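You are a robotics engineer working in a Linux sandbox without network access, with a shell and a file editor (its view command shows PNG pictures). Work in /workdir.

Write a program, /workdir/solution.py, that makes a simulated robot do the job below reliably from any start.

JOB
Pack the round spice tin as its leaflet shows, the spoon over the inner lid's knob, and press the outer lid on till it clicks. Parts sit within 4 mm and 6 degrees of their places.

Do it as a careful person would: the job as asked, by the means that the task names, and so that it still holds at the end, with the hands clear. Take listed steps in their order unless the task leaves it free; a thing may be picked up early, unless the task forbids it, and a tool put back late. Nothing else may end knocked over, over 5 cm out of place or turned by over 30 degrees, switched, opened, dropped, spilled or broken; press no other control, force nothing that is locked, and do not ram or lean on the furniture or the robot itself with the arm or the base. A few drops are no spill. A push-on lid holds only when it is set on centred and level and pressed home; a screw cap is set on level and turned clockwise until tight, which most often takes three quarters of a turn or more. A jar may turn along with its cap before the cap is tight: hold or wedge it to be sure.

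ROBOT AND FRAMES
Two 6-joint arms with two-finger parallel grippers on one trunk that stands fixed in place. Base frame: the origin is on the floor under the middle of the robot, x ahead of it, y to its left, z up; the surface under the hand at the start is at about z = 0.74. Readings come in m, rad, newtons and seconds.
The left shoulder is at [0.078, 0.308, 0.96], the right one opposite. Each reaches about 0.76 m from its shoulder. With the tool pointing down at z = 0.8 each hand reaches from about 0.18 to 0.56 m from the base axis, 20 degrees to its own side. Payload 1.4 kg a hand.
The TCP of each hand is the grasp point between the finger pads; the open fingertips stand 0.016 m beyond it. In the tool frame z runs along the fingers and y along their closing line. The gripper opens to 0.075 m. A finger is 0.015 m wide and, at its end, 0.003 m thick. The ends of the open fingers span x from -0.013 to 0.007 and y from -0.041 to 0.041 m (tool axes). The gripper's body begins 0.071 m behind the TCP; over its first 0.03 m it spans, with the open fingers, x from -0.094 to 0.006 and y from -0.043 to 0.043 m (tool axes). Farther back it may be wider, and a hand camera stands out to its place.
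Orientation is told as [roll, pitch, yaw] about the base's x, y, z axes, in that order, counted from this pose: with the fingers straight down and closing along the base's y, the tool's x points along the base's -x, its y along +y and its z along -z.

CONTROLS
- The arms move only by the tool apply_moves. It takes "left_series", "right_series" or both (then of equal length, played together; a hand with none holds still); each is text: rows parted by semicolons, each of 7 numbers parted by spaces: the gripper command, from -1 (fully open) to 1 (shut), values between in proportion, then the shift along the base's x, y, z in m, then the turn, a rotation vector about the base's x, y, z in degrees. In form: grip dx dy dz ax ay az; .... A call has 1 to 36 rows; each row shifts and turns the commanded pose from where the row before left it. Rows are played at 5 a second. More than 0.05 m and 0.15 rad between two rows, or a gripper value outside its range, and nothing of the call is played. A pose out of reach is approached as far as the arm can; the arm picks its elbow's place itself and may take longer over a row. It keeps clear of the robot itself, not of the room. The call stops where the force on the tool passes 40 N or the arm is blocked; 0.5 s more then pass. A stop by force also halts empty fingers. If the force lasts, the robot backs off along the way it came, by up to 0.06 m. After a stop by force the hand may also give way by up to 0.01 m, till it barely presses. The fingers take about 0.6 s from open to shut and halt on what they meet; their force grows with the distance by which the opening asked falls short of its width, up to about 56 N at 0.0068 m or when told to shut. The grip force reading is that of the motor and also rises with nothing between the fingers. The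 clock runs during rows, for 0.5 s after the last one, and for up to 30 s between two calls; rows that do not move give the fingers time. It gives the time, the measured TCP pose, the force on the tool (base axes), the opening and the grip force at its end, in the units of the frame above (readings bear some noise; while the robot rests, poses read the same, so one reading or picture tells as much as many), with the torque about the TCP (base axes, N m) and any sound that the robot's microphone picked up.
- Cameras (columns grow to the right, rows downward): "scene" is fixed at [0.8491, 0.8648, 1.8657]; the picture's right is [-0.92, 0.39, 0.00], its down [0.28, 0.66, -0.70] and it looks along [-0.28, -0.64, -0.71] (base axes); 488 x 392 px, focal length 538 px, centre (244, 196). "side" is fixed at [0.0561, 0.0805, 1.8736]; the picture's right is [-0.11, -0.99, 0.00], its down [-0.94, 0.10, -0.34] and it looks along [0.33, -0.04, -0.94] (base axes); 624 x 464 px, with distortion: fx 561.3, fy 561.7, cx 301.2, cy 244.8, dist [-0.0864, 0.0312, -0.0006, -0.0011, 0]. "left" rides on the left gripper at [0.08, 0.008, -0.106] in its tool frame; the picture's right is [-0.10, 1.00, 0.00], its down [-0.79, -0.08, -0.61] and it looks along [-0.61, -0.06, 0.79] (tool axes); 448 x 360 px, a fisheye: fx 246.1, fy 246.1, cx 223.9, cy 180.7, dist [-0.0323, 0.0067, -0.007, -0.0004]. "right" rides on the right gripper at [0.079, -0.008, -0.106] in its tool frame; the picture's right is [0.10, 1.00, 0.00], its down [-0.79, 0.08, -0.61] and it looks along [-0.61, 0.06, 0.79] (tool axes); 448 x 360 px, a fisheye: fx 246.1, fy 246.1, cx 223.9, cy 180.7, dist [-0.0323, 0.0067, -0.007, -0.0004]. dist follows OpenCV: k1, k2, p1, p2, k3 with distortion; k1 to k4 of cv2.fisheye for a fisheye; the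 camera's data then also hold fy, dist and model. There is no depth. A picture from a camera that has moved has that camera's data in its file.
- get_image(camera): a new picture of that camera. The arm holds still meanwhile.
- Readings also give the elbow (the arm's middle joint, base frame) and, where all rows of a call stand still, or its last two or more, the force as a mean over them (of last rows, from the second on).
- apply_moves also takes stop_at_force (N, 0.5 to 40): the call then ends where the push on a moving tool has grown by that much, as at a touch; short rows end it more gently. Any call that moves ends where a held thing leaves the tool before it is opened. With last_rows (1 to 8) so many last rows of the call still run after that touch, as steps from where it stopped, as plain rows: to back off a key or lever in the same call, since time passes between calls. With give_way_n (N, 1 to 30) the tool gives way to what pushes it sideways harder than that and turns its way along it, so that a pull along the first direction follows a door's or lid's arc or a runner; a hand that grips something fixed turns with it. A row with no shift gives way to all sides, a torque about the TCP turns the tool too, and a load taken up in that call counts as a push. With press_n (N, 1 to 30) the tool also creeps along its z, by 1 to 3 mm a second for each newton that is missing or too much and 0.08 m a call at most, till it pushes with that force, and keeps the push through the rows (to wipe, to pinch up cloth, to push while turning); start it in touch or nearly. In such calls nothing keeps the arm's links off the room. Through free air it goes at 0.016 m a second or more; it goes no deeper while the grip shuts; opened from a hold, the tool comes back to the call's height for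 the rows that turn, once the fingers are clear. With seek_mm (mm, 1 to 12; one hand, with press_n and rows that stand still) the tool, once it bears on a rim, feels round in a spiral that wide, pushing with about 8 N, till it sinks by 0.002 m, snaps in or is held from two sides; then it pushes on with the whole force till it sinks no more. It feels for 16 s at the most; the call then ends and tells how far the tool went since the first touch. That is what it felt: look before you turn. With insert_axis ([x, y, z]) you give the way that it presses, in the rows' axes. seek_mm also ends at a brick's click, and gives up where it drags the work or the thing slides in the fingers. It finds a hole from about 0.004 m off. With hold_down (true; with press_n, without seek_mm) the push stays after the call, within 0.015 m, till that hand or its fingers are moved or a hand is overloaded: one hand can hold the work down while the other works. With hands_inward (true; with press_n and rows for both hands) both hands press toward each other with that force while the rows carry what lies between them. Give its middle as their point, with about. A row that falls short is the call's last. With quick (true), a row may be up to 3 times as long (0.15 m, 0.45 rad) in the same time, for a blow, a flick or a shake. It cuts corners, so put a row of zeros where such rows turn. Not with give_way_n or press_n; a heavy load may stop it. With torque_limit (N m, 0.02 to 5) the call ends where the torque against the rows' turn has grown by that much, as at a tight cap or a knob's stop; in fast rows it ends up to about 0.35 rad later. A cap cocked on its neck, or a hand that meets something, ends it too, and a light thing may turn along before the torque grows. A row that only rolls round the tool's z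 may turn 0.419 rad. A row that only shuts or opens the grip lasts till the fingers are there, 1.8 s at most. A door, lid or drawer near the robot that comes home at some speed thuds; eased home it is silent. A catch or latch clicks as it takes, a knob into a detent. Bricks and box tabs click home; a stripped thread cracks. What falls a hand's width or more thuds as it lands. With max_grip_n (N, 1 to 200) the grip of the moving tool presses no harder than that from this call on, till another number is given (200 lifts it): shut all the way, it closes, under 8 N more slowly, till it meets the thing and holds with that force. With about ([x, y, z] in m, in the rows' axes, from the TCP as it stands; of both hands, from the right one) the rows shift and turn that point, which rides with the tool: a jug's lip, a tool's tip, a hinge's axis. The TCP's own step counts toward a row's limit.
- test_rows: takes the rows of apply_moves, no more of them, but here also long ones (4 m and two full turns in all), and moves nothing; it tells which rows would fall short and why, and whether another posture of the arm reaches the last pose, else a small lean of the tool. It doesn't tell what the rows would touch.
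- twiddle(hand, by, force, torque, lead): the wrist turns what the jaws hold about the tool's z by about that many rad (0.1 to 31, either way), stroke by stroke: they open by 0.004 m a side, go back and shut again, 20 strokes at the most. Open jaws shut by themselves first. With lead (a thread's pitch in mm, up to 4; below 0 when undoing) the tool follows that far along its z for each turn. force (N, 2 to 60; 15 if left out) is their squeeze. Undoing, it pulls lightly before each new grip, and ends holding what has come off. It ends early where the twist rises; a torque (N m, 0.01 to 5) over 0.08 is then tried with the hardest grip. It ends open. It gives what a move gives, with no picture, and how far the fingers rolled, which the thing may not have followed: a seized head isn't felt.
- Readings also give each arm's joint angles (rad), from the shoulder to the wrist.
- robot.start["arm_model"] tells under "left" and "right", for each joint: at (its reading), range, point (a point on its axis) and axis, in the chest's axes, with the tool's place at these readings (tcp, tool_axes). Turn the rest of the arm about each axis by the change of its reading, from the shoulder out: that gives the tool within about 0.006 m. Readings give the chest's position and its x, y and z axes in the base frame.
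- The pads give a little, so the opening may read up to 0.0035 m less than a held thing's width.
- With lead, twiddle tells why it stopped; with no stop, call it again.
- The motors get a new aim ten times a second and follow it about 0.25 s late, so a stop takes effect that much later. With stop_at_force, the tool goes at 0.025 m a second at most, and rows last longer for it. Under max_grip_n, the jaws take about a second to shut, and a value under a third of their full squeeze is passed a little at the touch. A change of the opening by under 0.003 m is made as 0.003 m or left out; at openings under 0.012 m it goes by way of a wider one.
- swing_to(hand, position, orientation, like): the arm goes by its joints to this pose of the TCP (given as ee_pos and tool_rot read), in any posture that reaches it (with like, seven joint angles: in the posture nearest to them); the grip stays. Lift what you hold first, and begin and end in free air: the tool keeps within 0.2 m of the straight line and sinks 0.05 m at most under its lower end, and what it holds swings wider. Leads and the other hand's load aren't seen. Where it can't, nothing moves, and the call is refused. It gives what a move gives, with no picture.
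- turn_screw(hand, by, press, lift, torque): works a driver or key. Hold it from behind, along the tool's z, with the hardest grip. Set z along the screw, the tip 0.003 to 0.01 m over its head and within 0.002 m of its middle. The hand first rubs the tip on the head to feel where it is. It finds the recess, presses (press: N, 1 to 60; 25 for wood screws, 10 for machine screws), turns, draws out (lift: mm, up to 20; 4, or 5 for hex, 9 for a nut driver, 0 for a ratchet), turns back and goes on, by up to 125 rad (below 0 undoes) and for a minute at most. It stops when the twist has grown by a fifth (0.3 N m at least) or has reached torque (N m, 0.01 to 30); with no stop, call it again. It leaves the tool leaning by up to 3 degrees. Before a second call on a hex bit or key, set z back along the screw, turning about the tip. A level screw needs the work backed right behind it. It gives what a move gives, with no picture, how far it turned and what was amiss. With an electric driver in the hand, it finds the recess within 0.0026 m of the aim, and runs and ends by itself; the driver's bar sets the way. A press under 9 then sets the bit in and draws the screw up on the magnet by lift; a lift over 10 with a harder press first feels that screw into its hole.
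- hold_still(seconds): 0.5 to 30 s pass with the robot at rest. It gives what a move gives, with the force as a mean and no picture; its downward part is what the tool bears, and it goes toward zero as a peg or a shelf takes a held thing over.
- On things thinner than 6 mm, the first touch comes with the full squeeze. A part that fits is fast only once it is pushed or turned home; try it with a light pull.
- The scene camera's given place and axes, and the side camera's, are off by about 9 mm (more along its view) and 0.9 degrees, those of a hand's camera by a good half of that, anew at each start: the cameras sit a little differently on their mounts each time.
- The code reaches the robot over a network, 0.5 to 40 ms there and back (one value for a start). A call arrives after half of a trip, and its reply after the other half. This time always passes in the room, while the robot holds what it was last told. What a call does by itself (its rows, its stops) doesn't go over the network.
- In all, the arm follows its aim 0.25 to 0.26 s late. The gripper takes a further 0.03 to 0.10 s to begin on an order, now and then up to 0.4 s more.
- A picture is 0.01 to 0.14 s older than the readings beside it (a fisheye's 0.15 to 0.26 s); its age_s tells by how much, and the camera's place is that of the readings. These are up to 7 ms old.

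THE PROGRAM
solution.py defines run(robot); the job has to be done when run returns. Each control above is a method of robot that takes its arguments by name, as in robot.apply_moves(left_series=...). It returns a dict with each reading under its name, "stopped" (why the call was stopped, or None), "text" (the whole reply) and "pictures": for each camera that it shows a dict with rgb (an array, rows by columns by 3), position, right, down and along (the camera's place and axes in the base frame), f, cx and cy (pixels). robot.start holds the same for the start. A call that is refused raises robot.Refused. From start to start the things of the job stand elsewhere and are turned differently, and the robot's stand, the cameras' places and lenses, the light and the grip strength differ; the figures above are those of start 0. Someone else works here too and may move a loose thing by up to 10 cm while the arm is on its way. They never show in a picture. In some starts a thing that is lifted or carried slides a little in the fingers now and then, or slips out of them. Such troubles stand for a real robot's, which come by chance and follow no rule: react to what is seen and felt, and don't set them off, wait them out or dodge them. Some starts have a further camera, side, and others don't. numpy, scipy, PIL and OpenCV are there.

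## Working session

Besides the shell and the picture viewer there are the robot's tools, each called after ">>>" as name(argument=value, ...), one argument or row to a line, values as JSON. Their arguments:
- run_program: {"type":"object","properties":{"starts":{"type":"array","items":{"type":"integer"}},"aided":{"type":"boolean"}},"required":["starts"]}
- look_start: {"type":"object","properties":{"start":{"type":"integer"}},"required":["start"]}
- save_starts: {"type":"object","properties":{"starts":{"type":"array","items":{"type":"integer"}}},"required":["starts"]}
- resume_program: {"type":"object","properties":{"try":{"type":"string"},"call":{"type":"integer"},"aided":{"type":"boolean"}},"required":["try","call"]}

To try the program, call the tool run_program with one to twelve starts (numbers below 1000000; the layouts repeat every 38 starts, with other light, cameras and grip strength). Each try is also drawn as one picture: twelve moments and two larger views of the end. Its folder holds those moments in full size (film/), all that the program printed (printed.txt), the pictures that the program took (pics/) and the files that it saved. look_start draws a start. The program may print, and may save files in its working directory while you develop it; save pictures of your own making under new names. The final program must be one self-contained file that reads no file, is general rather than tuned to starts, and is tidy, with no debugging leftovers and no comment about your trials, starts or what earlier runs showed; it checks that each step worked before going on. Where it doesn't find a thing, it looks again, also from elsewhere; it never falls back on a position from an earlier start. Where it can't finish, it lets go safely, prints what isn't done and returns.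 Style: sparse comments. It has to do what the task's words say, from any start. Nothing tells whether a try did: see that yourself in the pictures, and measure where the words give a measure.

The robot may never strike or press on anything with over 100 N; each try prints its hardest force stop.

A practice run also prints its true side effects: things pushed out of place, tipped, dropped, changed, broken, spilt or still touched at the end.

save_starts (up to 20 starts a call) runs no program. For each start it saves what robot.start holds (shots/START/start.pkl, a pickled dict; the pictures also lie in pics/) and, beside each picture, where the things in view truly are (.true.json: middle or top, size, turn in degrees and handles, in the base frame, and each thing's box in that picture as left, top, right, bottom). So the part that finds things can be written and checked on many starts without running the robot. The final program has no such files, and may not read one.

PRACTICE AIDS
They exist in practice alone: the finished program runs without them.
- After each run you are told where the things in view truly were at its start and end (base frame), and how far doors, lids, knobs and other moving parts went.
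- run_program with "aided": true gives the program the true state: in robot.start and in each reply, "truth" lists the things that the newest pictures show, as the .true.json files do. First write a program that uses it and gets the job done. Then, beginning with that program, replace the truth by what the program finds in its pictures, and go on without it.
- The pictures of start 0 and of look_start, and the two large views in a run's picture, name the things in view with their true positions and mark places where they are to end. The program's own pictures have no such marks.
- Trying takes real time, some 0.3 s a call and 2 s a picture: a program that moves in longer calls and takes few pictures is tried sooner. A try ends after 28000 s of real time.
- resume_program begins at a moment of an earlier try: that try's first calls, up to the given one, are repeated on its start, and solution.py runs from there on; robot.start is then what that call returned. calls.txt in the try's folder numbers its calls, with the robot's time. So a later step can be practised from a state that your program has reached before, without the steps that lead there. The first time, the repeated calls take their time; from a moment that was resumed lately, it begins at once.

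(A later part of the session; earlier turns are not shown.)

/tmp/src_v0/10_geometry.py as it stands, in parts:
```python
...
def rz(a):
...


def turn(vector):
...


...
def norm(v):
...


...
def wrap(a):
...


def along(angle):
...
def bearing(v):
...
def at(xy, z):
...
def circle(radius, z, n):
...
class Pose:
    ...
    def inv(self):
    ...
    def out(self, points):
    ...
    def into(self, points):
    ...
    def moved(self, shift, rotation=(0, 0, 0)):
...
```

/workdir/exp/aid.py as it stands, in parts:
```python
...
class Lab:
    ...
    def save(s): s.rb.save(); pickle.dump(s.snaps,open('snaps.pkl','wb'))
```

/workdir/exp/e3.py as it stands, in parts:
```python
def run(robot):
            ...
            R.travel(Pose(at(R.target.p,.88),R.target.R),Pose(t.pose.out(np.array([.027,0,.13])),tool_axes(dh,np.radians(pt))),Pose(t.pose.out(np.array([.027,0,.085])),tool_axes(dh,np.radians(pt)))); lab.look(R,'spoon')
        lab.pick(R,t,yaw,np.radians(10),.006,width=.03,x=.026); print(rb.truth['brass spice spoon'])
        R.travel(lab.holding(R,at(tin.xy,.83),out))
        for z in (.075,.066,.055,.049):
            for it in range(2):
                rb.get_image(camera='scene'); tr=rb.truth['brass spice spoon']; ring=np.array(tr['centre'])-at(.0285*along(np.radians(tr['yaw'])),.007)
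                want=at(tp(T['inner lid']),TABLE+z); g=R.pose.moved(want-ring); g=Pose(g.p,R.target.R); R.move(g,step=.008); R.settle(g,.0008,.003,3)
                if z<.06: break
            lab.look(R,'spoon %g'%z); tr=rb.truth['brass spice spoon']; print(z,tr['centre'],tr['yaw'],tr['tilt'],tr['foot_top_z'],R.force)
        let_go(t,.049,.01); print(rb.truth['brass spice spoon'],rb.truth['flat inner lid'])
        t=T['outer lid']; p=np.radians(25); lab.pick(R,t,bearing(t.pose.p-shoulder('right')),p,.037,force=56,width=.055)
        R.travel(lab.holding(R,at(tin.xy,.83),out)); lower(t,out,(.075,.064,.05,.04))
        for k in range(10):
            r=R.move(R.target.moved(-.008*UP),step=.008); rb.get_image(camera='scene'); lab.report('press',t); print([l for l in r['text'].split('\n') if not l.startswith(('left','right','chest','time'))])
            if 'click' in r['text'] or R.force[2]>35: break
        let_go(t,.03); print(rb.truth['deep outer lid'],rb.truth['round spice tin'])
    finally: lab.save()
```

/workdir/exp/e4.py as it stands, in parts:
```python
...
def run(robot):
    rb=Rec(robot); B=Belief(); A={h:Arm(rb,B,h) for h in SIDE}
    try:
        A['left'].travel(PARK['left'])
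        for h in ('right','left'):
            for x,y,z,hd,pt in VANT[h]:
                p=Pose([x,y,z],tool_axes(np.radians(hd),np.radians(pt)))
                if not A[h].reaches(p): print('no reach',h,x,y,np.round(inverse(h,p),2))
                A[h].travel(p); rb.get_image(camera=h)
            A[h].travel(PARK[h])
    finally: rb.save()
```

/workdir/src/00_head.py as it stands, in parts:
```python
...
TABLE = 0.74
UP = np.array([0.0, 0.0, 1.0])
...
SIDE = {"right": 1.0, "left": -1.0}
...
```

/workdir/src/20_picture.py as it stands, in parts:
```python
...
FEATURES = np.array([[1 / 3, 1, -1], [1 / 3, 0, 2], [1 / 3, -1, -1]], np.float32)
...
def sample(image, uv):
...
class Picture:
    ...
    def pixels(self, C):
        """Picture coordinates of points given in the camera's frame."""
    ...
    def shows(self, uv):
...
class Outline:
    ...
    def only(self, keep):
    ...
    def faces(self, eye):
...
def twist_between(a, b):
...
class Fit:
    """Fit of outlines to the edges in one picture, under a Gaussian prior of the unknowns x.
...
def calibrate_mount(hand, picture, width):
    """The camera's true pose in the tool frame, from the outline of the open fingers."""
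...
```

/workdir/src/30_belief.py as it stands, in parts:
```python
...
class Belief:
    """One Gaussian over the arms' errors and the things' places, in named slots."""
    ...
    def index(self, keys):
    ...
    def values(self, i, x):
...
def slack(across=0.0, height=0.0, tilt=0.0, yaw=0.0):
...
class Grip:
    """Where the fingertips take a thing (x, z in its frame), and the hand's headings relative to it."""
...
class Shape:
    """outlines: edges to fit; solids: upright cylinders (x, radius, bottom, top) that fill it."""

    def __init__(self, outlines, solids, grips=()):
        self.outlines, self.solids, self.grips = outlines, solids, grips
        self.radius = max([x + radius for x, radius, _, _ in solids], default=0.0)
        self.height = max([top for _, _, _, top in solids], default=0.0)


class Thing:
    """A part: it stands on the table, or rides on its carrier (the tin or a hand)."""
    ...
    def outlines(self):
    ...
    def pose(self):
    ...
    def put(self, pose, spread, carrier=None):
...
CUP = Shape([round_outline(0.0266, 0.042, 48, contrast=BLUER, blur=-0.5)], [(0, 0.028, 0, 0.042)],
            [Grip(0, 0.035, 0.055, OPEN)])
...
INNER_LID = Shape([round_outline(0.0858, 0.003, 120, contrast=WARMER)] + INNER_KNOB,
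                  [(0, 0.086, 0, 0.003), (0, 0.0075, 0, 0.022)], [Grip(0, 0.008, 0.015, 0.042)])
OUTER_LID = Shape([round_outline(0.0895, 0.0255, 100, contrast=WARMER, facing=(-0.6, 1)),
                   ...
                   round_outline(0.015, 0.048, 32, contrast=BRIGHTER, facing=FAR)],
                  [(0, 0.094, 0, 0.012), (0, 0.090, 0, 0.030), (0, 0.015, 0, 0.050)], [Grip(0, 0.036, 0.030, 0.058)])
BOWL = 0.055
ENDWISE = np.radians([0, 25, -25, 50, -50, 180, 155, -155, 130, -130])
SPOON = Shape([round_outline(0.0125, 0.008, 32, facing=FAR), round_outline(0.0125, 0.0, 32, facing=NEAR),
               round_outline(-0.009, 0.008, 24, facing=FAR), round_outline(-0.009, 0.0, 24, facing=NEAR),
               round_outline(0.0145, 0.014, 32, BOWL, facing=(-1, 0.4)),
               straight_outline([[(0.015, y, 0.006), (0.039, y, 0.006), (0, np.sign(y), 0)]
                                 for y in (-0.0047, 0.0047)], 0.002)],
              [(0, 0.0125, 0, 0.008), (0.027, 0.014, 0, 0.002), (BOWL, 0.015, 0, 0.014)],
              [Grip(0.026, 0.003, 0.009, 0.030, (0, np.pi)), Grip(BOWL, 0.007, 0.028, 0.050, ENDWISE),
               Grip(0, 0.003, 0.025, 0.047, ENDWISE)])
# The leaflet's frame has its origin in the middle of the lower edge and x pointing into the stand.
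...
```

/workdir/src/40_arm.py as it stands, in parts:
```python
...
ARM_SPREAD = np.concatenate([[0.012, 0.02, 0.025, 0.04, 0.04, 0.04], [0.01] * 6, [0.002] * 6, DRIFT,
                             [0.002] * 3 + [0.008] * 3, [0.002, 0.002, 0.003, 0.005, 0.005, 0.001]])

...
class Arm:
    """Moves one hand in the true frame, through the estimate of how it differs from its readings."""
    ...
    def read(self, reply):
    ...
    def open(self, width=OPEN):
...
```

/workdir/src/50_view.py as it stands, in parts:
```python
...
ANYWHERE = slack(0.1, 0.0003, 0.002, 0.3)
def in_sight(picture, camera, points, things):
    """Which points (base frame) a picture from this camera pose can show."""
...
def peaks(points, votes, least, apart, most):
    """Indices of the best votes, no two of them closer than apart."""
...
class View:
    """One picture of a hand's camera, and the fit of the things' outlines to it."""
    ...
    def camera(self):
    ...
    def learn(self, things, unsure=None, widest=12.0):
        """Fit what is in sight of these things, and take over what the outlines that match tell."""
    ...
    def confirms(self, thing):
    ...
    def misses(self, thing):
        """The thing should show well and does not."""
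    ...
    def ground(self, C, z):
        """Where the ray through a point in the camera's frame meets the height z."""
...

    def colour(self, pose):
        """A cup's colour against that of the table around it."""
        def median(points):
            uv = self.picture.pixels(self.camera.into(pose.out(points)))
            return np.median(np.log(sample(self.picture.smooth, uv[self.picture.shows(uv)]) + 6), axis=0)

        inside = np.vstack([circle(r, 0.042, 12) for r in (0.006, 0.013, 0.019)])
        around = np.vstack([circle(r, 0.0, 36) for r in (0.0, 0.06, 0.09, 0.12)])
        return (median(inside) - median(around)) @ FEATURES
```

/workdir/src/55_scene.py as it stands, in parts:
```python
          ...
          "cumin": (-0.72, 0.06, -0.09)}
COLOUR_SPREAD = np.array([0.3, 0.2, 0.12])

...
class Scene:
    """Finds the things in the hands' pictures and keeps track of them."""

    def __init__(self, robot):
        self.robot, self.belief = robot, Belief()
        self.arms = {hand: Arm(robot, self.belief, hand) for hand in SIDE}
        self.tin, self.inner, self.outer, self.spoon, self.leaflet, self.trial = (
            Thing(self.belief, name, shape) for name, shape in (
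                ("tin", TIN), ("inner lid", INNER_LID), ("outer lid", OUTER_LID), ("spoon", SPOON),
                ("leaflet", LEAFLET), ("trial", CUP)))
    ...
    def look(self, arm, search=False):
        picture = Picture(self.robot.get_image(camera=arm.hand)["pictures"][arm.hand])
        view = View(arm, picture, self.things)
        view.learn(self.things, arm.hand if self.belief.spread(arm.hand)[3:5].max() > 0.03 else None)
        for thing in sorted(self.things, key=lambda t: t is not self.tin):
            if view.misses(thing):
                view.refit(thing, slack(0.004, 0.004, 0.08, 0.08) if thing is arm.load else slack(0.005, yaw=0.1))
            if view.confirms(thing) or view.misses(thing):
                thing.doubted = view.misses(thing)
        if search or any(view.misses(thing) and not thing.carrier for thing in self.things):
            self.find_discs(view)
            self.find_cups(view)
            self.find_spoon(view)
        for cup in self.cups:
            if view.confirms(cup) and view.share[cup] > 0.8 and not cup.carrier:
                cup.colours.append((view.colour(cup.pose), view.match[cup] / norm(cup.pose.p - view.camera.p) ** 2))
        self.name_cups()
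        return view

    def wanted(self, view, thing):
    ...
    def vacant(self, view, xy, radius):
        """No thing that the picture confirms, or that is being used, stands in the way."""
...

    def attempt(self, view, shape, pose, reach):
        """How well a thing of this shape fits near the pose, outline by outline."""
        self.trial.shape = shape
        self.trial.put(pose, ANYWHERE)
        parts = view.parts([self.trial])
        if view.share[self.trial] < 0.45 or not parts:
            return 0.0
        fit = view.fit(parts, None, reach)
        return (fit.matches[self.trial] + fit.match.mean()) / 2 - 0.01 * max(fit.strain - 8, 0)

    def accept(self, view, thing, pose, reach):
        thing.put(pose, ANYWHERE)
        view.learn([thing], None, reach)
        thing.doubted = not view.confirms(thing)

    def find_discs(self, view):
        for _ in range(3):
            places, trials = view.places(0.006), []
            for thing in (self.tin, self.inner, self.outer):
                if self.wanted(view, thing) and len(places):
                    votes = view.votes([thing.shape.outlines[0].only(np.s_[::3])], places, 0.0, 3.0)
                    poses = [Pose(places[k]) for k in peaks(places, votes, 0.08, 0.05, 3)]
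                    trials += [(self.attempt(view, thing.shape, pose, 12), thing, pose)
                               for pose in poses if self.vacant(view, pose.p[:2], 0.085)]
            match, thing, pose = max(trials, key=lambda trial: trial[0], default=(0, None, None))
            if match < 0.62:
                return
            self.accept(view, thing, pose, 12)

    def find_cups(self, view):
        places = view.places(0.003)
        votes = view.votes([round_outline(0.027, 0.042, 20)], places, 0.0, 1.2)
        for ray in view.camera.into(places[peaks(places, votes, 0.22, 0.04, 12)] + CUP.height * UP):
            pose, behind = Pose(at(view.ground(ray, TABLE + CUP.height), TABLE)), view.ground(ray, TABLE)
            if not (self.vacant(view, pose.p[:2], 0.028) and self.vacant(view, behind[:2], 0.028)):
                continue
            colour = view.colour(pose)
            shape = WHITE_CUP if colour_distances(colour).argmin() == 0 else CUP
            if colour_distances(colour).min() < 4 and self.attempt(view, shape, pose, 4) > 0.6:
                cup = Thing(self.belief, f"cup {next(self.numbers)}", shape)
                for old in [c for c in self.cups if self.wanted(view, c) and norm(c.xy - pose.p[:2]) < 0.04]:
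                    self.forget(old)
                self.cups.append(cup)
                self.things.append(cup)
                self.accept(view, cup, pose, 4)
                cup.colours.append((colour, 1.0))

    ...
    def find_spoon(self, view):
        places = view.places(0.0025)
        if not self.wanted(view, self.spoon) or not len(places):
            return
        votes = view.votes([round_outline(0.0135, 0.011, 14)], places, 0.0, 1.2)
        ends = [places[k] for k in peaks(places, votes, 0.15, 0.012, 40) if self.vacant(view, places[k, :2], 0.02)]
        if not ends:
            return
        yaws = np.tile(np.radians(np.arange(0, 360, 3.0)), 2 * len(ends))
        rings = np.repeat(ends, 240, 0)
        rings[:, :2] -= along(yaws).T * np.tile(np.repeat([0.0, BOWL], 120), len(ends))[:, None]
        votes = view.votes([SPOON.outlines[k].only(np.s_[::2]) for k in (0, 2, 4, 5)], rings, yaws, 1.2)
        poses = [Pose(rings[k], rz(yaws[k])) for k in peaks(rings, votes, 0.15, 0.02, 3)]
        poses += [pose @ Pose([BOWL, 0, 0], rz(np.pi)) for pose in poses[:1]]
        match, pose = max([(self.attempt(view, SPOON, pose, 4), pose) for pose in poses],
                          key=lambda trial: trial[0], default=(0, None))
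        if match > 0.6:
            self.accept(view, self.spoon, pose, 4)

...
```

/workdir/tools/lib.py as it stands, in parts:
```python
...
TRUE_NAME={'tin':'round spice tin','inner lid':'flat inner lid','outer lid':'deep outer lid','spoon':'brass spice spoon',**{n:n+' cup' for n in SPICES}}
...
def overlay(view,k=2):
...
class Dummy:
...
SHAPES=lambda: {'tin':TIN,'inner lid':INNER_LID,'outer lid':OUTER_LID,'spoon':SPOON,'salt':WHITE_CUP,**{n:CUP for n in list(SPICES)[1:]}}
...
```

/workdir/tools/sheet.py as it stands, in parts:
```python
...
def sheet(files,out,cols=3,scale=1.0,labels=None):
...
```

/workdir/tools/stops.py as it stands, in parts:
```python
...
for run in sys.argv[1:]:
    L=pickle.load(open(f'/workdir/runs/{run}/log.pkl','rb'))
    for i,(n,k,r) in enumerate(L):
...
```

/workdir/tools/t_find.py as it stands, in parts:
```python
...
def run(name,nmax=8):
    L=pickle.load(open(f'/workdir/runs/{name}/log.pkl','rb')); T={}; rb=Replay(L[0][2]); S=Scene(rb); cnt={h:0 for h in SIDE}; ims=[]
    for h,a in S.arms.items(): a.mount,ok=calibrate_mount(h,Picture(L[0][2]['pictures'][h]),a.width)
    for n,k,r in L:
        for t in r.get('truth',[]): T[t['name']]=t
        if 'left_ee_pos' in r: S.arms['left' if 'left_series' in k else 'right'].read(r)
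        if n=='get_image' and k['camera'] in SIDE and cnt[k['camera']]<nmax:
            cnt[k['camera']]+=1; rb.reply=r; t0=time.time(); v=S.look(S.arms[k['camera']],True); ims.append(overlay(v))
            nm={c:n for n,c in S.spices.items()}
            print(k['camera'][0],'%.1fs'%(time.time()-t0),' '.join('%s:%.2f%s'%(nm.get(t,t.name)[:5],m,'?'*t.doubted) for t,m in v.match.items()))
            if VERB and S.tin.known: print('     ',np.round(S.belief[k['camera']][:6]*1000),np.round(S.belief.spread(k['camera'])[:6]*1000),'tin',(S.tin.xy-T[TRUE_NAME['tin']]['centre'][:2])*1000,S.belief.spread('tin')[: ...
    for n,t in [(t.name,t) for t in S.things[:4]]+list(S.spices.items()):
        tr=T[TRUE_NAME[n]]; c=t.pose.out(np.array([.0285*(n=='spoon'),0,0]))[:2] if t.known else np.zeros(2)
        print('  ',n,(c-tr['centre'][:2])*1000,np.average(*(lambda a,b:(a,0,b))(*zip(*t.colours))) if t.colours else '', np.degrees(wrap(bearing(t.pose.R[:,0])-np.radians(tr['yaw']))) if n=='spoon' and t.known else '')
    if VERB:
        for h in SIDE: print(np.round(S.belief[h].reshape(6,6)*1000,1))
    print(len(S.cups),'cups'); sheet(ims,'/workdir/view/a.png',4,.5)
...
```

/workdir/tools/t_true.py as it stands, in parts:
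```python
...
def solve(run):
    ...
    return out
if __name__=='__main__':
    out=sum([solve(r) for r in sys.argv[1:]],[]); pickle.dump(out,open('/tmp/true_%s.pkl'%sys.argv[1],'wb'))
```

```bash
cd /workdir && cat > tools/anchored.py <<'E'
"""logged wrist pictures with camera poses anchored on the true places"""
from lib import *
def true_pose(n,tr):
    yaw=np.radians(tr['yaw']) if n=='spoon' else 0.
    return Pose(at(np.array(tr['centre'][:2])-.0285*(n=='spoon')*along(yaw),tr['foot_top_z'][0]),rz(yaw))
def anchored(run):
    L=pickle.load(open(f'/workdir/runs/{run}/log.pkl','rb')); T={}; B=Belief(); A={h:Arm(Dummy(L[0][2]),B,h) for h in SIDE}
    for n,k,r in L[::-1]:
        for t in r.get('truth',[]): T[t['name']]=t
    for h in SIDE: A[h].mount,ok=calibrate_mount(h,Picture(L[0][2]['pictures'][h]),A[h].width)
    things=[Thing(B,n,s) for n,s in SHAPES().items()]; first={h:True for h in SIDE}; last={}
    for n,k,r in L:
        for t in r.get('truth',[]): T[t['name']]=t
        if 'left_ee_pos' in r: A['left' if 'left_series' in k else 'right'].read(r)
        if n=='get_image' and k['camera'] in SIDE:
            for t in things:
                tr=T.get(TRUE_NAME[t.name])
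                if tr and last.get(t.name)!=tr['centre']: t.put(true_pose(t.name,tr),slack(.0004,.0002,.001,.01) if tr['tilt']==0 else slack(.002,.003,.03)); last[t.name]=tr['centre']
            h=k['camera']; v=View(A[h],Picture(r['pictures'][h]),things)
            v.learn(things,h if first[h] else None); first[h]=False
            yield v,dict(T)
if __name__=='__main__':
    for run in sys.argv[1:]:
        D=[]
        for v,T in anchored(run):
            D.append(dict(pic=v.picture,cam=(v.camera.p,v.camera.R),T=T,match={t.name:m for t,m in v.match.items()},hand=v.arm.hand))
        print(run,' '.join('%.2f'%np.mean(list(d['match'].values()) or [0]) for d in D))
        for h in SIDE: print('   ',np.round(v.belief[h][[0,1,2,3,4,5,6,7,8,9,10,11,24,25,26,27,28,29,30,31,32,33,34,35]]*1000).astype(int))
        for d in D: d['pic'].fields={}; d['pic']=d['pic'].__dict__; d['pic']['pose']=None
        pickle.dump(D,open(f'/tmp/anch_{run}.pkl','wb'))
E
python3 tools/anchored.py 010_start{1,3,5,9,12} >/tmp/a.txt & python3 tools/anchored.py 010_start{14,17,23,26,30} >/tmp/b.txt; wait; cat /tmp/a.txt /tmp/b.txt; python3 -c "
import pickle; print(pickle.load(open('/workdir/runs/010_start1/log.pkl','rb'))[0][2]['truth'][0])"
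```

```text
010_start1 0.81 0.86 0.87 0.86 0.89 0.90 0.81 1.00 0.91 0.89
    [  7  -6   5 -33   6  25  12   7  -3  -1   0   5   2   0   0  -1 -12   1  -5   0  -1  -1  -7   0]
    [ 4 -8  6 -6 13 17  2  3 -2 -2  0  1  0  0  0 -3  6 -1 -2  0 -1  5 -5  0]
010_start3 0.83 0.86 0.81 0.89 0.87 0.88 0.90 0.92 0.88 0.89
    [  1  21 -10  40  21   4  -6  -6  -4   0   1  -2  -3   2  -1  -2  -5  -1   4   0   1   4  -6   0]
    [-6  6 -3 14 -1 -4 -5 -2  0 -1 -1  3  1 -1 -1 -1  0  1  1  0  1  1 -1  0]
010_start5 0.68 0.89 0.74 0.85 0.89 0.86 0.84 0.95 0.81 0.87
    [ 15  -1   1  -6  44  18   7   0  -2   0   1   3   0   1   0   2 -12   0  -1   1   0   0  -5   0]
    [  3   5  -2   6  19 -21  -1   0  -4  -1  -1   3   0  -1   0   0   7   1   0  -1   0   6  -6   0]
010_start9 0.81 0.91 0.96 0.91 0.92 0.81 0.87 0.87 0.84 0.91
    [  9  -4  -5 -27  23  -1   8   1  -5  -3   1   4   2   1   0  -1 -13  -1  -5   0  -2   0  -6   0]
    [ -5  -3   3  -8 -20  13   3   7  -2  -2  -1  -2   0   0   0   0   3  -1  -2   0   0   4  -4   0]
010_start12 0.82 0.89 0.85 0.80 0.91 0.86 0.78 0.94 0.88 0.91
    [18 15 -8 31 65 12 -5 -6 -6 -2  1 -6 -3  1 -1 -7 -1 -1  2  1  1  1 -3  0]
    [ -6   5  -1  20 -11   1  -2   1  -5  -1  -1   3  -1   0   0   3   5   0   1   1   1   6  -4   0]
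010_start14 0.91 0.86 0.91 0.79 0.88 0.86 0.86 0.94 0.83 0.90
    [  4   8  -3   5   7 -49   0   0  -3  -1   1  -1  -1   1  -1  -2  -9  -3  -1   0   0   1  -6   0]
    [ 20   9  -8   8  65 -36  -1   1  -2  -3  -1   6   0   0  -1  -4   7   2   0  -3   1   3  -3   0]
010_start17 0.85 0.89 0.89 0.87 0.89 0.79 0.93 0.84 0.90 0.91
    [  9  -8   0 -43   3 -11  13  -1  -1   0   0   3   2   1   0  -4 -13  -1  -6  -1  -3  -5 -10   0]
    [ 0  1  1  0  9 32  0 -2 -1 -3 -2 -1  0  0  0  3  3 -1 -1  0 -1  3 -5  0]
010_start23 0.85 0.85 0.92 0.88 0.86 0.90 0.88 0.82 0.92 0.91
    [ -3  -4  -1 -13 -26 -16   6   1  -6  -3   0   1   0   0  -1 -10  -6  -1  -3  -1  -1   0  -3   0]
    [-3  0  3  1 -3 28  0  4 -5 -1 -1  0  0  0  0 -2  4 -1 -1  0  0  4 -5  0]
010_start26 0.95 0.95 0.88 0.89 0.87 0.93 0.86 0.85 0.87 0.93
    [  0  -4  -1 -17  -9   5   5  -3  -5  -2   1   3   1   0   0  -3 -17   0  -4  -1  -2   1  -3   0]
    [ -4   1   4  -6 -18 -29   1  -1  -4  -2  -1   2   0   0   0  -1   1   1  -1   1  -1   8  -6   0]
010_start30 0.88 0.92 0.76 0.89 0.92 0.87 0.85 0.85 0.88 0.83
    [  3  -7  -6 -33  -6  12  13   3  -5   0   0   7   2   1   0  -1 -16   0  -6  -1  -2  -2  -2   0]
    [ 11 -12   1 -40  18  -8  12   0  -7  -5  -1  -6   1   1   0  -2   0   0  -7  -1  -3   3  -6   0]
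{'name': 'round spice tin', 'centre': [0.446, -0.192, 0.768], 'size': [0.18, 0.18, 0.056], 'yaw': -78.0, 'tilt': 0, 'foot_top_z': [0.74, 0.796]}
```

```bash
cd /workdir && cat >> tools/lib.py <<'E'
def true_pose(n,tr):
    yaw=np.radians(tr['yaw']) if n=='spoon' else 0.
    return Pose(at(np.array(tr['centre'][:2])-.0285*(n=='spoon')*along(yaw),tr['foot_top_z'][0]),rz(yaw))
def anch(pattern='*'):
    D=[]
    for f in sorted(glob.glob(f'/tmp/anch_{pattern}.pkl')):
        for i,d in enumerate(pickle.load(open(f,'rb'))):
            p=Picture.__new__(Picture); p.__dict__=d['pic']; d['pic']=p; d['cam']=Pose(*d['cam']); d['id']=f[10:-4]+':%d'%i; D.append(d)
    return D
def world(d):
    B=Belief(); W={}
    for n,s in SHAPES().items():
        if TRUE_NAME[n] in d['T']: W[n]=Thing(B,n,s); W[n].put(true_pose(n,d['T'][TRUE_NAME[n]]),slack())
    return W
def unwrap(d,W,n,radii,z,k=180):
    """picture sampled on circles of the thing"""
    P=np.stack([circle(r,z,k) for r in radii]); return sample(d['pic'].rgb,d['pic'].pixels(d['cam'].into(W[n].pose.out(P))))
def crop(d,p,size,k=4):
    C=d['cam'].into(p); uv=d['pic'].pixels(C); h=max(12,size/norm(C)*246); M=np.array([[2*h/200,0,uv[0]-h],[0,2*h/200,uv[1]-h]])
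    return cv2.warpAffine(d['pic'].rgb,M,(200,200),flags=cv2.INTER_CUBIC|cv2.WARP_INVERSE_MAP).clip(0,255).astype(np.uint8),M
E
sed -i '/^def true_pose/,+2d' tools/anchored.py
python3 - <<'E'
import sys; sys.path.insert(0,'/workdir/tools')
from lib import *
D=anch(); rng=np.random.default_rng(0)
for n,size,off,fn in (('spoon',.05,[.028,0,.005],'a'),('outer lid',.11,[0,0,.02],'b')):
    ims=[]
    for d in D:
        W=world(d); t=W[n]; c=t.pose.out(np.array(off))
        if in_sight(d['pic'],d['cam'],t.pose.out(circle(size*.5,.01,8)+off),[]).all() and norm(c-d['cam'].p)<.42:
            im,M=crop(d,c,size); ims.append((Image.fromarray(im),'%s %.2f'%(d['id'][9:],d['match'].get(n,-1))))
    ims=ims[:32 if n=='spoon' else 16]; sheet([i for i,_ in ims],f'/workdir/view/{fn}.png',8,1.1,[l for _,l in ims])
a,b=Image.open('/workdir/view/a.png'),Image.open('/workdir/view/b.png'); S=Image.new('RGB',(a.width,a.height+b.height)); S.paste(a,(0,0)); S.paste(b,(0,a.height)); S.save('/workdir/view/a.png')
E
```

```text
(no output)
```

View /workdir/view/a.png

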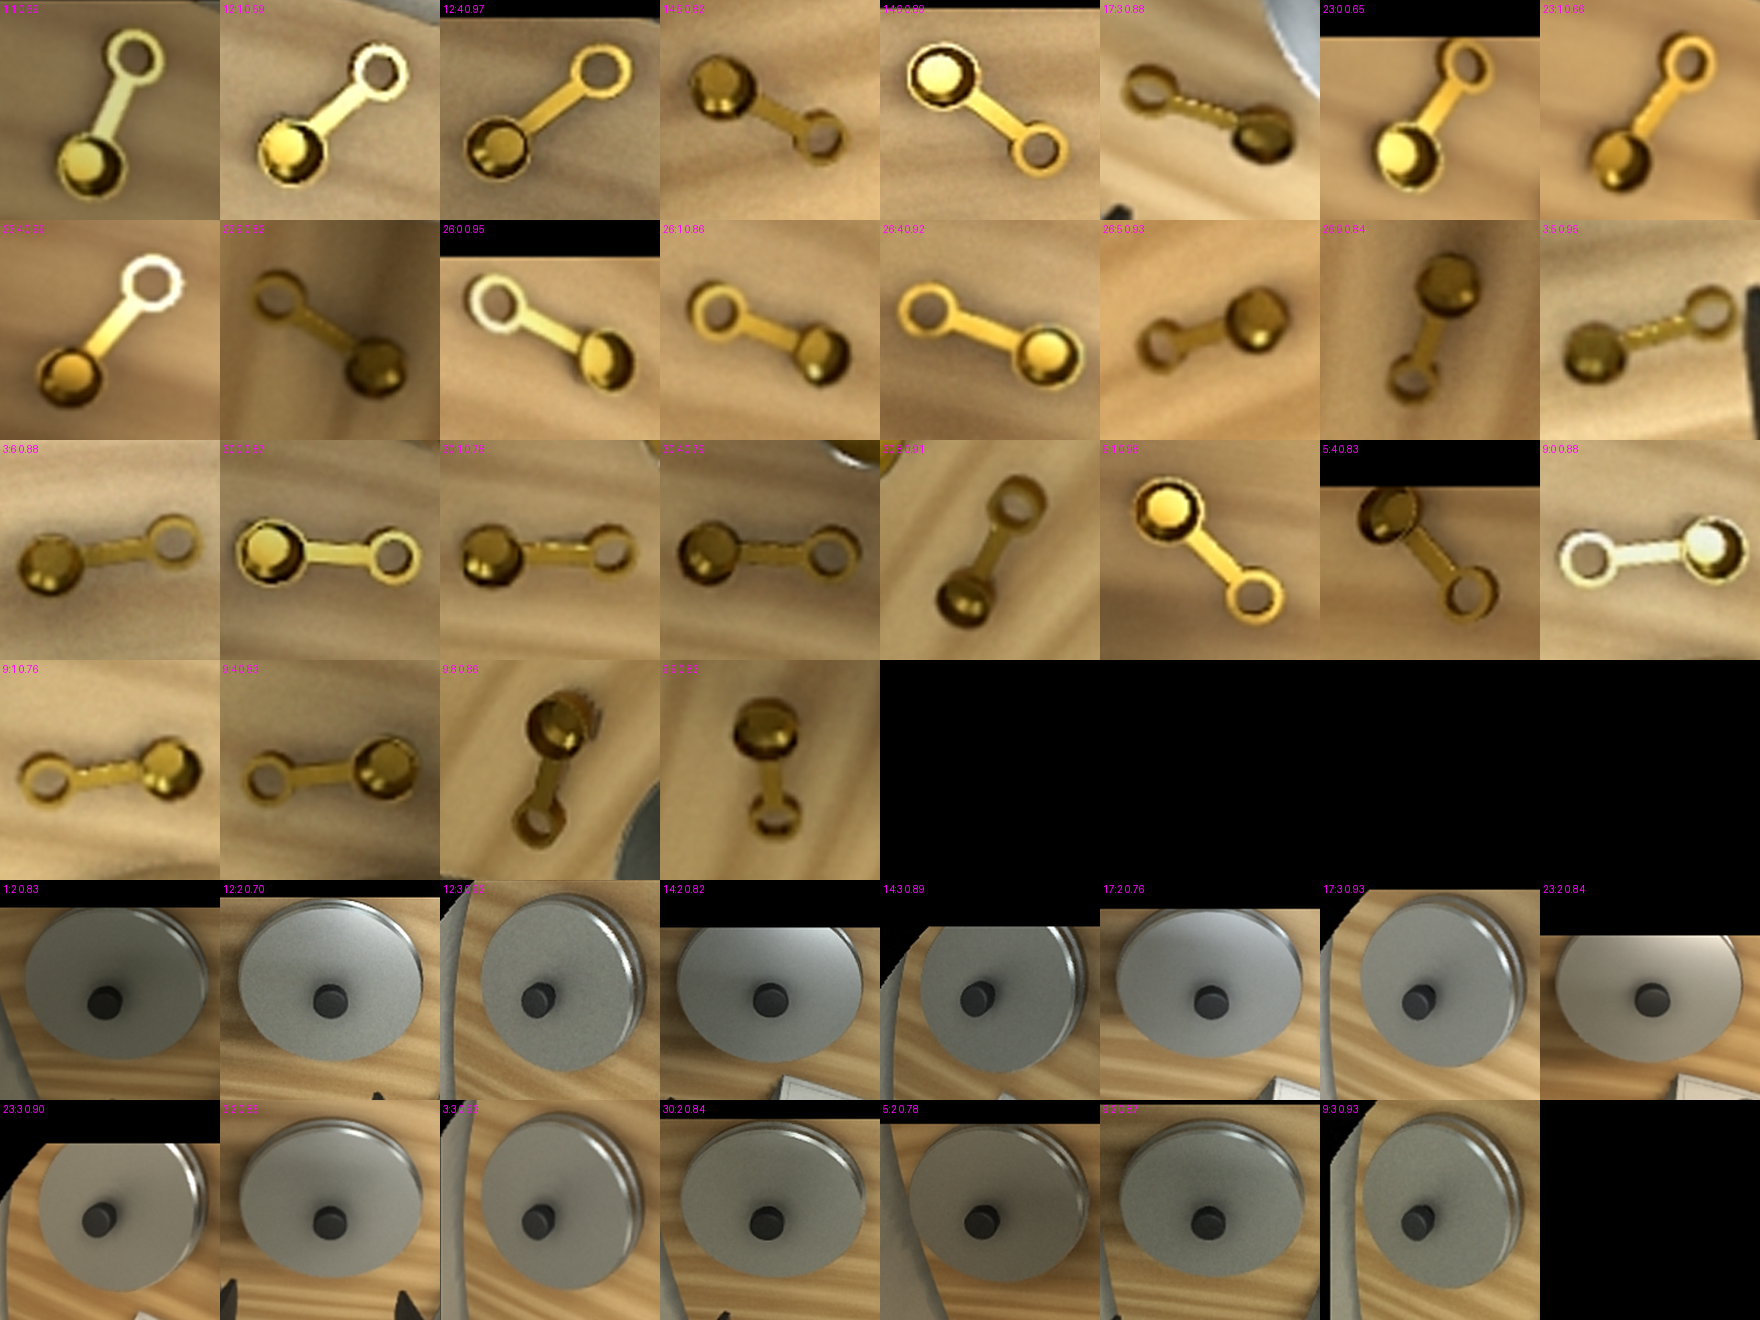

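```bash
cd /workdir && python3 - <<'E'
p='src/50_view.py'; s=open(p).read()
a=s.index('    def colour(')
s=s[:a]+'''    def colours(self, pose, points):
        """The colour features of points on a thing, against those of the table around it."""
        def logs(local):
            uv = self.picture.pixels(self.camera.into(pose.out(local)))
            return np.log(sample(self.picture.smooth, uv) + 6) @ FEATURES, self.picture.shows(uv)

        table, shown = logs(np.vstack([circle(r, 0.0, 36) for r in (0.06, 0.09, 0.12)]))
        return logs(points)[0] - np.median(table[shown] if shown.any() else table, axis=0)

    def spice_colour(self, pose):
        return np.median(self.colours(pose, np.vstack([circle(r, CUP.height, 12) for r in (0.006, 0.013, 0.019)])), 0)
'''
open(p,'w').write(s)
p='src/55_scene.py'; s=open(p).read()
s=s.replace("view.colour(","view.spice_colour(")
a=s.index('    def attempt('); b=s.index('    def find_cups(')
s=s[:a]+'''    def attempt(self, view, shape, pose, reach):
        """How well a thing of this shape fits near the pose, with each of its outlines in sight."""
        self.trial.shape = shape
        self.trial.put(pose, ANYWHERE)
        parts = view.parts([self.trial])
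        if view.share[self.trial] < 0.5 or len(parts) < shape.telling:
            return 0.0
        fit = view.fit(parts, None, reach)
        return (fit.matches[self.trial] + np.sort(fit.match)[-shape.telling]) / 2 - 0.01 * max(fit.strain - 8, 0)

    def accept(self, view, thing, pose, reach):
        thing.put(pose, ANYWHERE)
        view.learn([thing], None, reach)
        thing.doubted = not view.confirms(thing)

    def find_discs(self, view):
        for _ in range(3):
            places, trials = view.places(0.006), []
            discs = [thing for thing in (self.tin, self.inner, self.outer) if self.wanted(view, thing)]
            tops = {thing: thing.shape.outlines[0].points[0, 2] * UP for thing in discs}
            for disc in discs if len(places) else ():
                votes = view.votes([disc.shape.outlines[0].only(np.s_[::3])], places, 0.0, 3.0)
                for ray in view.camera.into(places[peaks(places, votes, 0.08, 0.05, 3)] + tops[disc]):
                    poses = {thing: Pose(view.ground(ray, TABLE + top[2]) - top) for thing, top in tops.items()}
                    trials += [(self.attempt(view, thing.shape, pose, 12), thing, pose)
                               for thing, pose in poses.items() if self.vacant(view, pose.p[:2], 0.085)]
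            match, thing, pose = max(trials, key=lambda trial: trial[0], default=(0, None, None))
            if DEBUG: print('     ',[(t.name[:3],round(m,2),np.round(p.p[:2],2).tolist()) for m,t,p in sorted(trials,key=lambda t:-t[0])[:6] if m>.4])
            if match < 0.7:
                return
            self.accept(view, thing, pose, 12)

'''+s[b:]
s=s.replace('''        match, pose = max([(self.attempt(view, SPOON, pose, 4), pose) for pose in poses],
''','''        brass = np.vstack([np.linspace([0.015, 0, 0.007], [0.038, 0, 0.007], 8), circle(0.008, 0.012, 8) + [BOWL, 0, 0]])
        if DEBUG: print('      spoon',[(np.round(pose.p[:2],2).tolist(),round(float(np.percentile(np.linalg.norm(view.colours(pose, brass), axis=1), 20)),2),round(self.attempt(view, SPOON, pose, 4),2)) for pose in poses])
        poses = [pose for pose in poses if np.percentile(np.linalg.norm(view.colours(pose, brass), axis=1), 20) > 0.25]
        match, pose = max([(self.attempt(view, SPOON, pose, 4), pose) for pose in poses],
''')
s=s.replace('COLOUR_SPREAD =','DEBUG=False\nCOLOUR_SPREAD =',1)
open(p,'w').write(s)
p='src/30_belief.py'; s=open(p).read()
s=s.replace('''    """outlines: edges to fit; solids: upright cylinders (x, radius, bottom, top) that fill it."""

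    def __init__(self, outlines, solids, grips=()):
        self.outlines, self.solids, self.grips = outlines, solids, grips
''','''    """Edges to fit, of which so many are telling; solids are upright cylinders (x, radius, bottom, top)."""

    def __init__(self, outlines, solids, grips=(), telling=1):
        self.outlines, self.solids, self.grips, self.telling = outlines, solids, grips, telling
''')
s=s.replace("[Grip(0, 0.008, 0.015, 0.042)])","[Grip(0, 0.008, 0.015, 0.042)], 3)").replace("[Grip(0, 0.036, 0.030, 0.058)])","[Grip(0, 0.036, 0.030, 0.058)], 3)").replace("Grip(0, 0.003, 0.025, 0.047, ENDWISE)])","Grip(0, 0.003, 0.025, 0.047, ENDWISE)], 5)")
open(p,'w').write(s)
p='src/40_arm.py'; s=open(p).read()
s=s.replace("[0.002, 0.002, 0.003, 0.005, 0.005, 0.001]","[0.004, 0.002, 0.003, 0.006, 0.007, 0.001]").replace("[0.002] * 3 + [0.008] * 3","[0.002] * 3 + [0.01] * 3")
open(p,'w').write(s)
E
cat > tools/t_find.py <<'E'
from lib import *
import lib
np.set_printoptions(precision=2)
VERB='-v' in sys.argv; lib.DEBUG='-d' in sys.argv
class Replay:
    def __init__(s,st): s.start=st
    def get_image(s,camera): return s.reply
def run(name,nmax=8):
    L=pickle.load(open(f'/workdir/runs/{name}/log.pkl','rb')); T={}; rb=Replay(L[0][2]); S=Scene(rb); cnt={h:0 for h in SIDE}; ims=[]; t00=time.time(); low=[]; first={}
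    for h,a in S.arms.items(): a.mount,ok=calibrate_mount(h,Picture(L[0][2]['pictures'][h]),a.width)
    for n,k,r in L:
        for t in r.get('truth',[]): T[t['name']]=t
        if 'left_ee_pos' in r: S.arms['left' if 'left_series' in k else 'right'].read(r)
        if n=='get_image' and k['camera'] in SIDE and cnt[k['camera']]<nmax:
            cnt[k['camera']]+=1; rb.reply=r; t0=time.time(); v=S.look(S.arms[k['camera']],True); ims.append(overlay(v))
            nm={c:n for n,c in S.spices.items()}
            low+=['%d%s:%.2f'%(len(ims)-1,nm.get(t,t.name)[:5],m) for t,m in v.match.items() if v.misses(t)]
            if VERB: print(k['camera'][0],'%.1fs'%(time.time()-t0),' '.join('%s:%.2f%s'%(nm.get(t,t.name)[:5],m,'?'*t.doubted) for t,m in v.match.items()))
    things=[(t.name,t) for t in S.things[:4] if t.known]+list(S.spices.items())
    E=np.array([t.xy for n,t in things]); P=np.array([true_pose(n,T[TRUE_NAME[n]]).p[:2] for n,t in things]); ok=np.linalg.norm(E-P,axis=1)<.03
    R,_=Rotation.align_vectors(np.c_[P-P[ok].mean(0),0*P[:,0]][ok],np.c_[E-E[ok].mean(0),0*P[:,0]][ok]); res=np.linalg.norm(R.apply(np.c_[E-E[ok].mean(0),0*P[:,0]])[:,:2]+P[ok].mean(0)-P,axis=1)*1000
    print(name,'%.0fs'%(time.time()-t00),'missing',[n for n in TRUE_NAME if n not in dict(things)],len(S.cups),'cups; shift',(E-P)[ok].mean(0)*1000,'rot %.0f'%(R.as_rotvec()[2]*1000),'res',[(n,round(r,1)) for (n,t),r in zip(things,res) if r>1.5],'yaw %.1f'%np.degrees(wrap(bearing(S.spoon.pose.R[:,0])-np.radians(T[TRUE_NAME['spoon']]['yaw']))) if S.spoon.known else '','low',low)
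    pickle.dump({n:t.colours for n,t in S.spices.items()},open(f'/tmp/col_{name}.pkl','wb'))
    sheet(ims,f'/tmp/find_{name}.png',4,.5)
for n in sys.argv[1:]:
    if n[0]!='-': run(n)
E
python3 tools/t_find.py 010_start{1,3,5,9,12} 006_start{0,7} >/tmp/a.txt & python3 tools/t_find.py 010_start{14,17,23,26,30} 006_start{12,21} >/tmp/b.txt; wait; cat /tmp/a.txt /tmp/b.txt
```

```text
010_start1 13s missing [] 7 cups; shift [9.05 2.07] rot -5 res [] yaw -1.4 low ['4cup 4:0.17', '9coria:0.33']
010_start3 11s missing [] 7 cups; shift [-6.88 -1.83] rot 7 res [('spoon', np.float64(1.7)), ('coriander', np.float64(1.6))] yaw -1.2 low ['4coria:0.15', '5cup 5:0.06']
010_start5 10s missing [] 7 cups; shift [ 2.9  -1.13] rot -0 res [('turmeric', np.float64(2.0))] yaw -1.0 low ['5coria:0.21', '8coria:0.39']
010_start9 12s missing [] 7 cups; shift [ 8.29 -0.14] rot -4 res [('coriander', np.float64(2.0))] yaw 0.8 low []
010_start12 16s missing [] 7 cups; shift [-5.23 -4.65] rot 11 res [('spoon', np.float64(57.2))] yaw 171.3 low ['4coria:0.27', '5cup 3:0.06']
006_start0 16s missing ['chilli'] 6 cups; shift [-0.81  2.52] rot 10 res [('fenugreek', np.float64(1.6)), ('coriander', np.float64(1.7)), ('pepper', np.float64(4.9))] yaw -0.5 low []
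006_start7 16s missing [] 7 cups; shift [11.79 -6.6 ] rot 15 res [('spoon', np.float64(2.5)), ('chilli', np.float64(1.5)), ('salt', np.float64(2.1))] yaw -0.5 low ['7coria:0.25', '8coria:0.08', '9cup 5:0.04']
010_start14 10s missing [] 7 cups; shift [1.16 5.6 ] rot -7 res [] yaw 0.2 low ['4cup 2:0.29']
010_start17 10s missing [] 7 cups; shift [10.03  3.09] rot -4 res [('spoon', np.float64(2.1))] yaw 1.3 low ['5coria:0.10', '6cup 1:0.00', '6cup 6:0.14', '6cup 8:0.06', '7cup 3:0.02', '9coria:0.40']
010_start23 10s missing [] 7 cups; shift [5.69 2.33] rot -6 res [] yaw -0.9 low ['4cup 3:0.19']
010_start26 10s missing [] 7 cups; shift [5.93 1.57] rot -4 res [] yaw 0.4 low []
010_start30 12s missing [] 7 cups; shift [15.91  2.2 ] rot -2 res [] yaw -0.3 low ['7cup 4:0.10']
006_start12 19s missing [] 7 cups; shift [-8.18 -3.04] rot 6 res [('tin', np.float64(1.7)), ('inner lid', np.float64(1.9)), ('spoon', np.float64(2.9)), ('chilli', np.float64(2.2)), ('pepper', np.float64(2.3))] yaw -0.0 low ['3cumin:0.23', '4cumin:0.02', '5cumin:0.02', '6cup 1:0.02']
006_start21 17s missing [] 7 cups; shift [0.58 3.5 ] rot -5 res [] yaw 0.6 low []
```

```bash
cd /workdir && sed -i "s/hand=v.arm.hand))/hand=v.arm.hand,q=v.arm.q,lag=v.arm.lag,mount=(v.arm.mount.p,v.arm.mount.R),width=v.arm.width,reading=(v.arm.reading.p,v.arm.reading.R)))/" tools/anchored.py
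python3 tools/anchored.py 010_start{1,3,5,9,12} 006_start{0,7} >/tmp/a.txt & python3 tools/anchored.py 010_start{14,17,23,26,30} 006_start{12,21} >/tmp/b.txt; wait
cat > tools/free_cam.py <<'E'
from lib import *
out=[]
for d in anch():
    W=world(d); cam=d['cam']; parts=[]
    for n,t in W.items():
        if d['match'].get(n,0)<.6 or n in('spoon','outer lid') or d['T'][TRUE_NAME[n]]['tilt'] or t.pose.p[2]>.745: continue
        o=t.outlines[0]; k=o.faces(t.pose.into(cam.p))&in_sight(d['pic'],cam,t.pose.out(o.points),[x for x in W.values() if x is not t])
        if k.sum()>10: parts.append((t,o.only(k)))
    if len(parts)<3: continue
    n=len(parts); cov=np.diag(np.r_[[.01]*3,[.03]*3,[.0003]*2*n]**2)
    f=Fit(d['pic'],[o for _,o in parts],lambda x:[cam.moved(x[:3],x[3:6]).inv()@t.pose.moved(np.r_[x[6+2*i:8+2*i],0]) for i,(t,_) in enumerate(parts)],np.zeros(6+2*n),cov,None,2.5)
    c=cam.moved(f.x[:3],f.x[3:6]); out.append(dict(id=d['id'],hand=d['hand'],q=d['q'],lag=d['lag'],mount=d['mount'],cam=(c.p,c.R),cov=f.covariance[:6,:6],reading=d['reading']))
pickle.dump(out,open('/tmp/freecam.pkl','wb')); print(len(out),np.median([np.sqrt(np.diag(o['cov'])) for o in out],0)*1000)
E
python3 tools/free_cam.py
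cat > tools/t_prior.py <<'E'
from lib import *
from scipy.optimize import minimize
D=pickle.load(open('/tmp/freecam.pkl','rb')); G={}
for d in D: G.setdefault((d['id'].split(':')[0],d['hand']),[]).append(d)
def model(d,e):
    a=Arm.__new__(Arm); a.hand=d['hand']; m=Pose(*d['mount'])
    return a.true_pose(d['q'],d['lag'],e[:36])@m@Pose(e[36:39],turn(e[39:42]))
names=[g+str(i) for g in ('off','gain','play','drift','fl','stand','cam') for i in range(6)]
S=[]
for k,L in G.items():
    if len(L)<3: continue
    e=np.zeros(42); s0=np.r_[ARM_SPREAD,[.001]*3,[.005]*3]; s0[27:30]=.03; s0[18:24]=1e-6
    for it in range(3):
        J=np.vstack([np.array([twist_between(model(d,e),model(d,e+s)) for s in np.eye(42)*1e-5]).T*1e5 for d in L]); y=np.concatenate([twist_between(model(d,e),Pose(*d['cam'])) for d in L])+J@e
        import scipy.linalg as sl; R=sl.block_diag(*[d['cov'] for d in L]); Jd=sl.block_diag(*[J[6*i:6*i+6,18:24] for i in range(len(L))]); J[:,18:24]=0
        C=(J*s0**2)@J.T+R+Jd@Jd.T*.002**2; e=s0**2*(J.T@np.linalg.solve(C,y))
    S.append((k,J,Jd,y,R,len(L)))
def nll(x,ret=False):
    s=np.exp(x[:42]); A=np.zeros((84,84)); b=np.zeros(84); tot=0; g=np.zeros(42); Cs=[]
    for k,J,Jd,y,R,n in S:
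        C=(J*s**2)@J.T+R+(Jd*np.tile(s[18:24],n)**2)@Jd.T; Ci=np.linalg.inv(C); Jm=np.c_[J,J*SIDE[k[1]]]; A+=Jm.T@Ci@Jm; b+=Jm.T@Ci@y; Cs.append((C,Ci,Jm))
    ms=np.r_[base,base*.5]*MEAN+1e-9; m=np.linalg.solve(A+np.diag(1/ms**2),b); tot=(m**2/ms**2).sum()/2
    for (k,J,Jd,y,R,n),(C,Ci,Jm) in zip(S,Cs):
        r=y-Jm@m; a=Ci@r; tot+=(r@a+np.linalg.slogdet(C)[1])/2; g+=s**2*(np.einsum('ij,ij->j',J,Ci@J)-(J.T@a)**2); g[18:24]+=s[18:24]**2*(np.einsum('ij,ij->j',Jd,Ci@Jd)-(Jd.T@a)**2).reshape(n,6).sum(0)
    if ret: return m,tot,np.sqrt(np.diag(np.linalg.inv(A+np.diag(1/ms**2))))
    return tot+((x-np.log(base))**2).sum()/2/1.5**2,g+(x-np.log(base))/1.5**2
base=np.r_[ARM_SPREAD,[.001]*3,[.005]*3]
for MEAN in (0,1):
    print('present',nll(np.log(base),True)[1]); r=minimize(nll,np.log(base),jac=True,method='L-BFGS-B'); m,t,sd=nll(r.x,True); print('best',t)
    np.set_printoptions(precision=1); print(np.c_[np.exp(r.x).reshape(7,6),np.full(7,np.nan),m[:42].reshape(7,6),np.full(7,np.nan),m[42:].reshape(7,6)]*1000)
E
python3 tools/t_prior.py
```

```text
340 [1.   0.84 0.81 2.24 3.25 1.76]
present 1917943.6210625684
best 1745962.5411824198
[[156.7  86.  230.5 159.9  70.2 111.8   nan  -0.    0.   -0.    0.   -0.    0.    nan  -0.    0.   -0.    0.   -0.    0. ]
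 [239.9 210.  195.  226.2   9.9  60.    nan   0.    0.   -0.   -0.    0.   -0.    nan   0.    0.   -0.   -0.   -0.    0. ]
 [ 78.9  76.4  73.9  69.6   2.  164.8   nan  -0.    0.    0.    0.   -0.   -0.    nan  -0.    0.   -0.   -0.    0.    0. ]
 [ 61.   51.1 104.   77.5  29.5 203.9   nan   0.    0.    0.    0.    0.    0.    nan   0.    0.    0.    0.    0.    0. ]
 [  3.4  56.9   3.2   9.3  13.    9.8   nan  -0.    0.   -0.    0.    0.    0.    nan   0.   -0.   -0.   -0.    0.   -0. ]
 [ 78.   30.2  43.8 403.9   8.6   1.1   nan   0.    0.    0.    0.    0.    0.    nan   0.    0.   -0.    0.    0.   -0. ]
 [  1.    1.1   1.    5.    5.    5.    nan   0.    0.    0.    0.    0.    0.    nan  -0.   -0.   -0.    0.    0.    0. ]]
present 1907794.295469482
best 1745958.7376309026
[[154.8  80.2 222.7 129.5  64.8  87.6   nan  -4.2   5.9 -15.7  37.5 -24.7  44.3   nan  -2.2   8.2  -1.1  16.2  -0.9   3.9]
 [242.9 197.  190.7 226.2   9.8  58.5   nan   3.    4.4  -1.5  -1.6   0.7  -2.7   nan   0.3   1.   -0.7  -0.3  -0.2   1.9]
 [ 79.8  76.6  73.3  69.7   1.9 167.    nan  -0.1   0.1   0.2   0.3  -0.3  -0.1   nan  -0.1   0.1  -0.   -0.    0.    0. ]
 [ 61.1  51.2 104.   77.6  28.6 203.1   nan   0.    0.    0.    0.    0.    0.    nan   0.    0.    0.    0.    0.    0. ]
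 [  2.3  57.2   3.3  11.5  10.3  10.4   nan  -1.    0.1  -0.4  -0.    5.2   0.4   nan   0.1  -0.1  -0.1  -0.2   0.1  -0.2]
 [ 78.6  29.6  44.3 399.5  10.5   1.    nan   0.8   0.8   0.6   0.4   0.8   0.1   nan   0.1   0.   -0.1  -0.    0.9  -0. ]
 [  1.1   1.    0.9   5.    5.    5.    nan   0.    0.3  -0.1   0.    0.    0.    nan  -0.    0.   -0.    0.    0.    0. ]]
```

```bash
cd /workdir && ls /tmp/anch_*; python3 - <<'E'
import sys; sys.path.insert(0,'/workdir/tools')
s=open('/workdir/tools/t_prior.py').read().split('for MEAN in')[0]; exec(s)
for k,J,Jd,y,R,n in S:
    C=(J*base**2)@J.T+R+(Jd*np.tile(base[18:24],n)**2)@Jd.T; print(k,n,round(y@np.linalg.solve(C,y)/6/n,2),end='; ')
E
```

```text
/tmp/anch_006_start0.pkl
/tmp/anch_006_start12.pkl
/tmp/anch_006_start21.pkl
/tmp/anch_006_start7.pkl
/tmp/anch_010_start1.pkl
/tmp/anch_010_start12.pkl
/tmp/anch_010_start14.pkl
/tmp/anch_010_start17.pkl
/tmp/anch_010_start23.pkl
/tmp/anch_010_start26.pkl
/tmp/anch_010_start3.pkl
/tmp/anch_010_start30.pkl
/tmp/anch_010_start5.pkl
/tmp/anch_010_start9.pkl
('006_start0', 'right') 29 916.02; ('006_start0', 'left') 36 186.74; ('006_start12', 'right') 37 696.64; ('006_start12', 'left') 37 301.49; ('006_start21', 'right') 31 1233.52; ('006_start21', 'left') 38 302.27; ('006_start7', 'right') 32 1866.11; ('006_start7', 'left') 12 2615.51; ('010_start1', 'right') 4 9444.73; ('010_start1', 'left') 4 339.83; ('010_start12', 'right') 4 11256.12; ('010_start12', 'left') 5 44.03; ('010_start14', 'right') 4 10669.26; ('010_start14', 'left') 5 177.72; ('010_start17', 'right') 4 2431.9; ('010_start17', 'left') 5 93.65; ('010_start23', 'right') 4 15470.68; ('010_start23', 'left') 5 24.83; ('010_start26', 'right') 5 503.73; ('010_start26', 'left') 5 3543.89; ('010_start3', 'right') 4 11940.03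; ('010_start3', 'left') 4 201.16; ('010_start30', 'right') 4 5046.33; ('010_start30', 'left') 5 1169.95; ('010_start5', 'right') 4 27263.08; ('010_start5', 'left') 4 3290.19; ('010_start9', 'right') 4 3773.5; ('010_start9', 'left') 5 47.12; 
```

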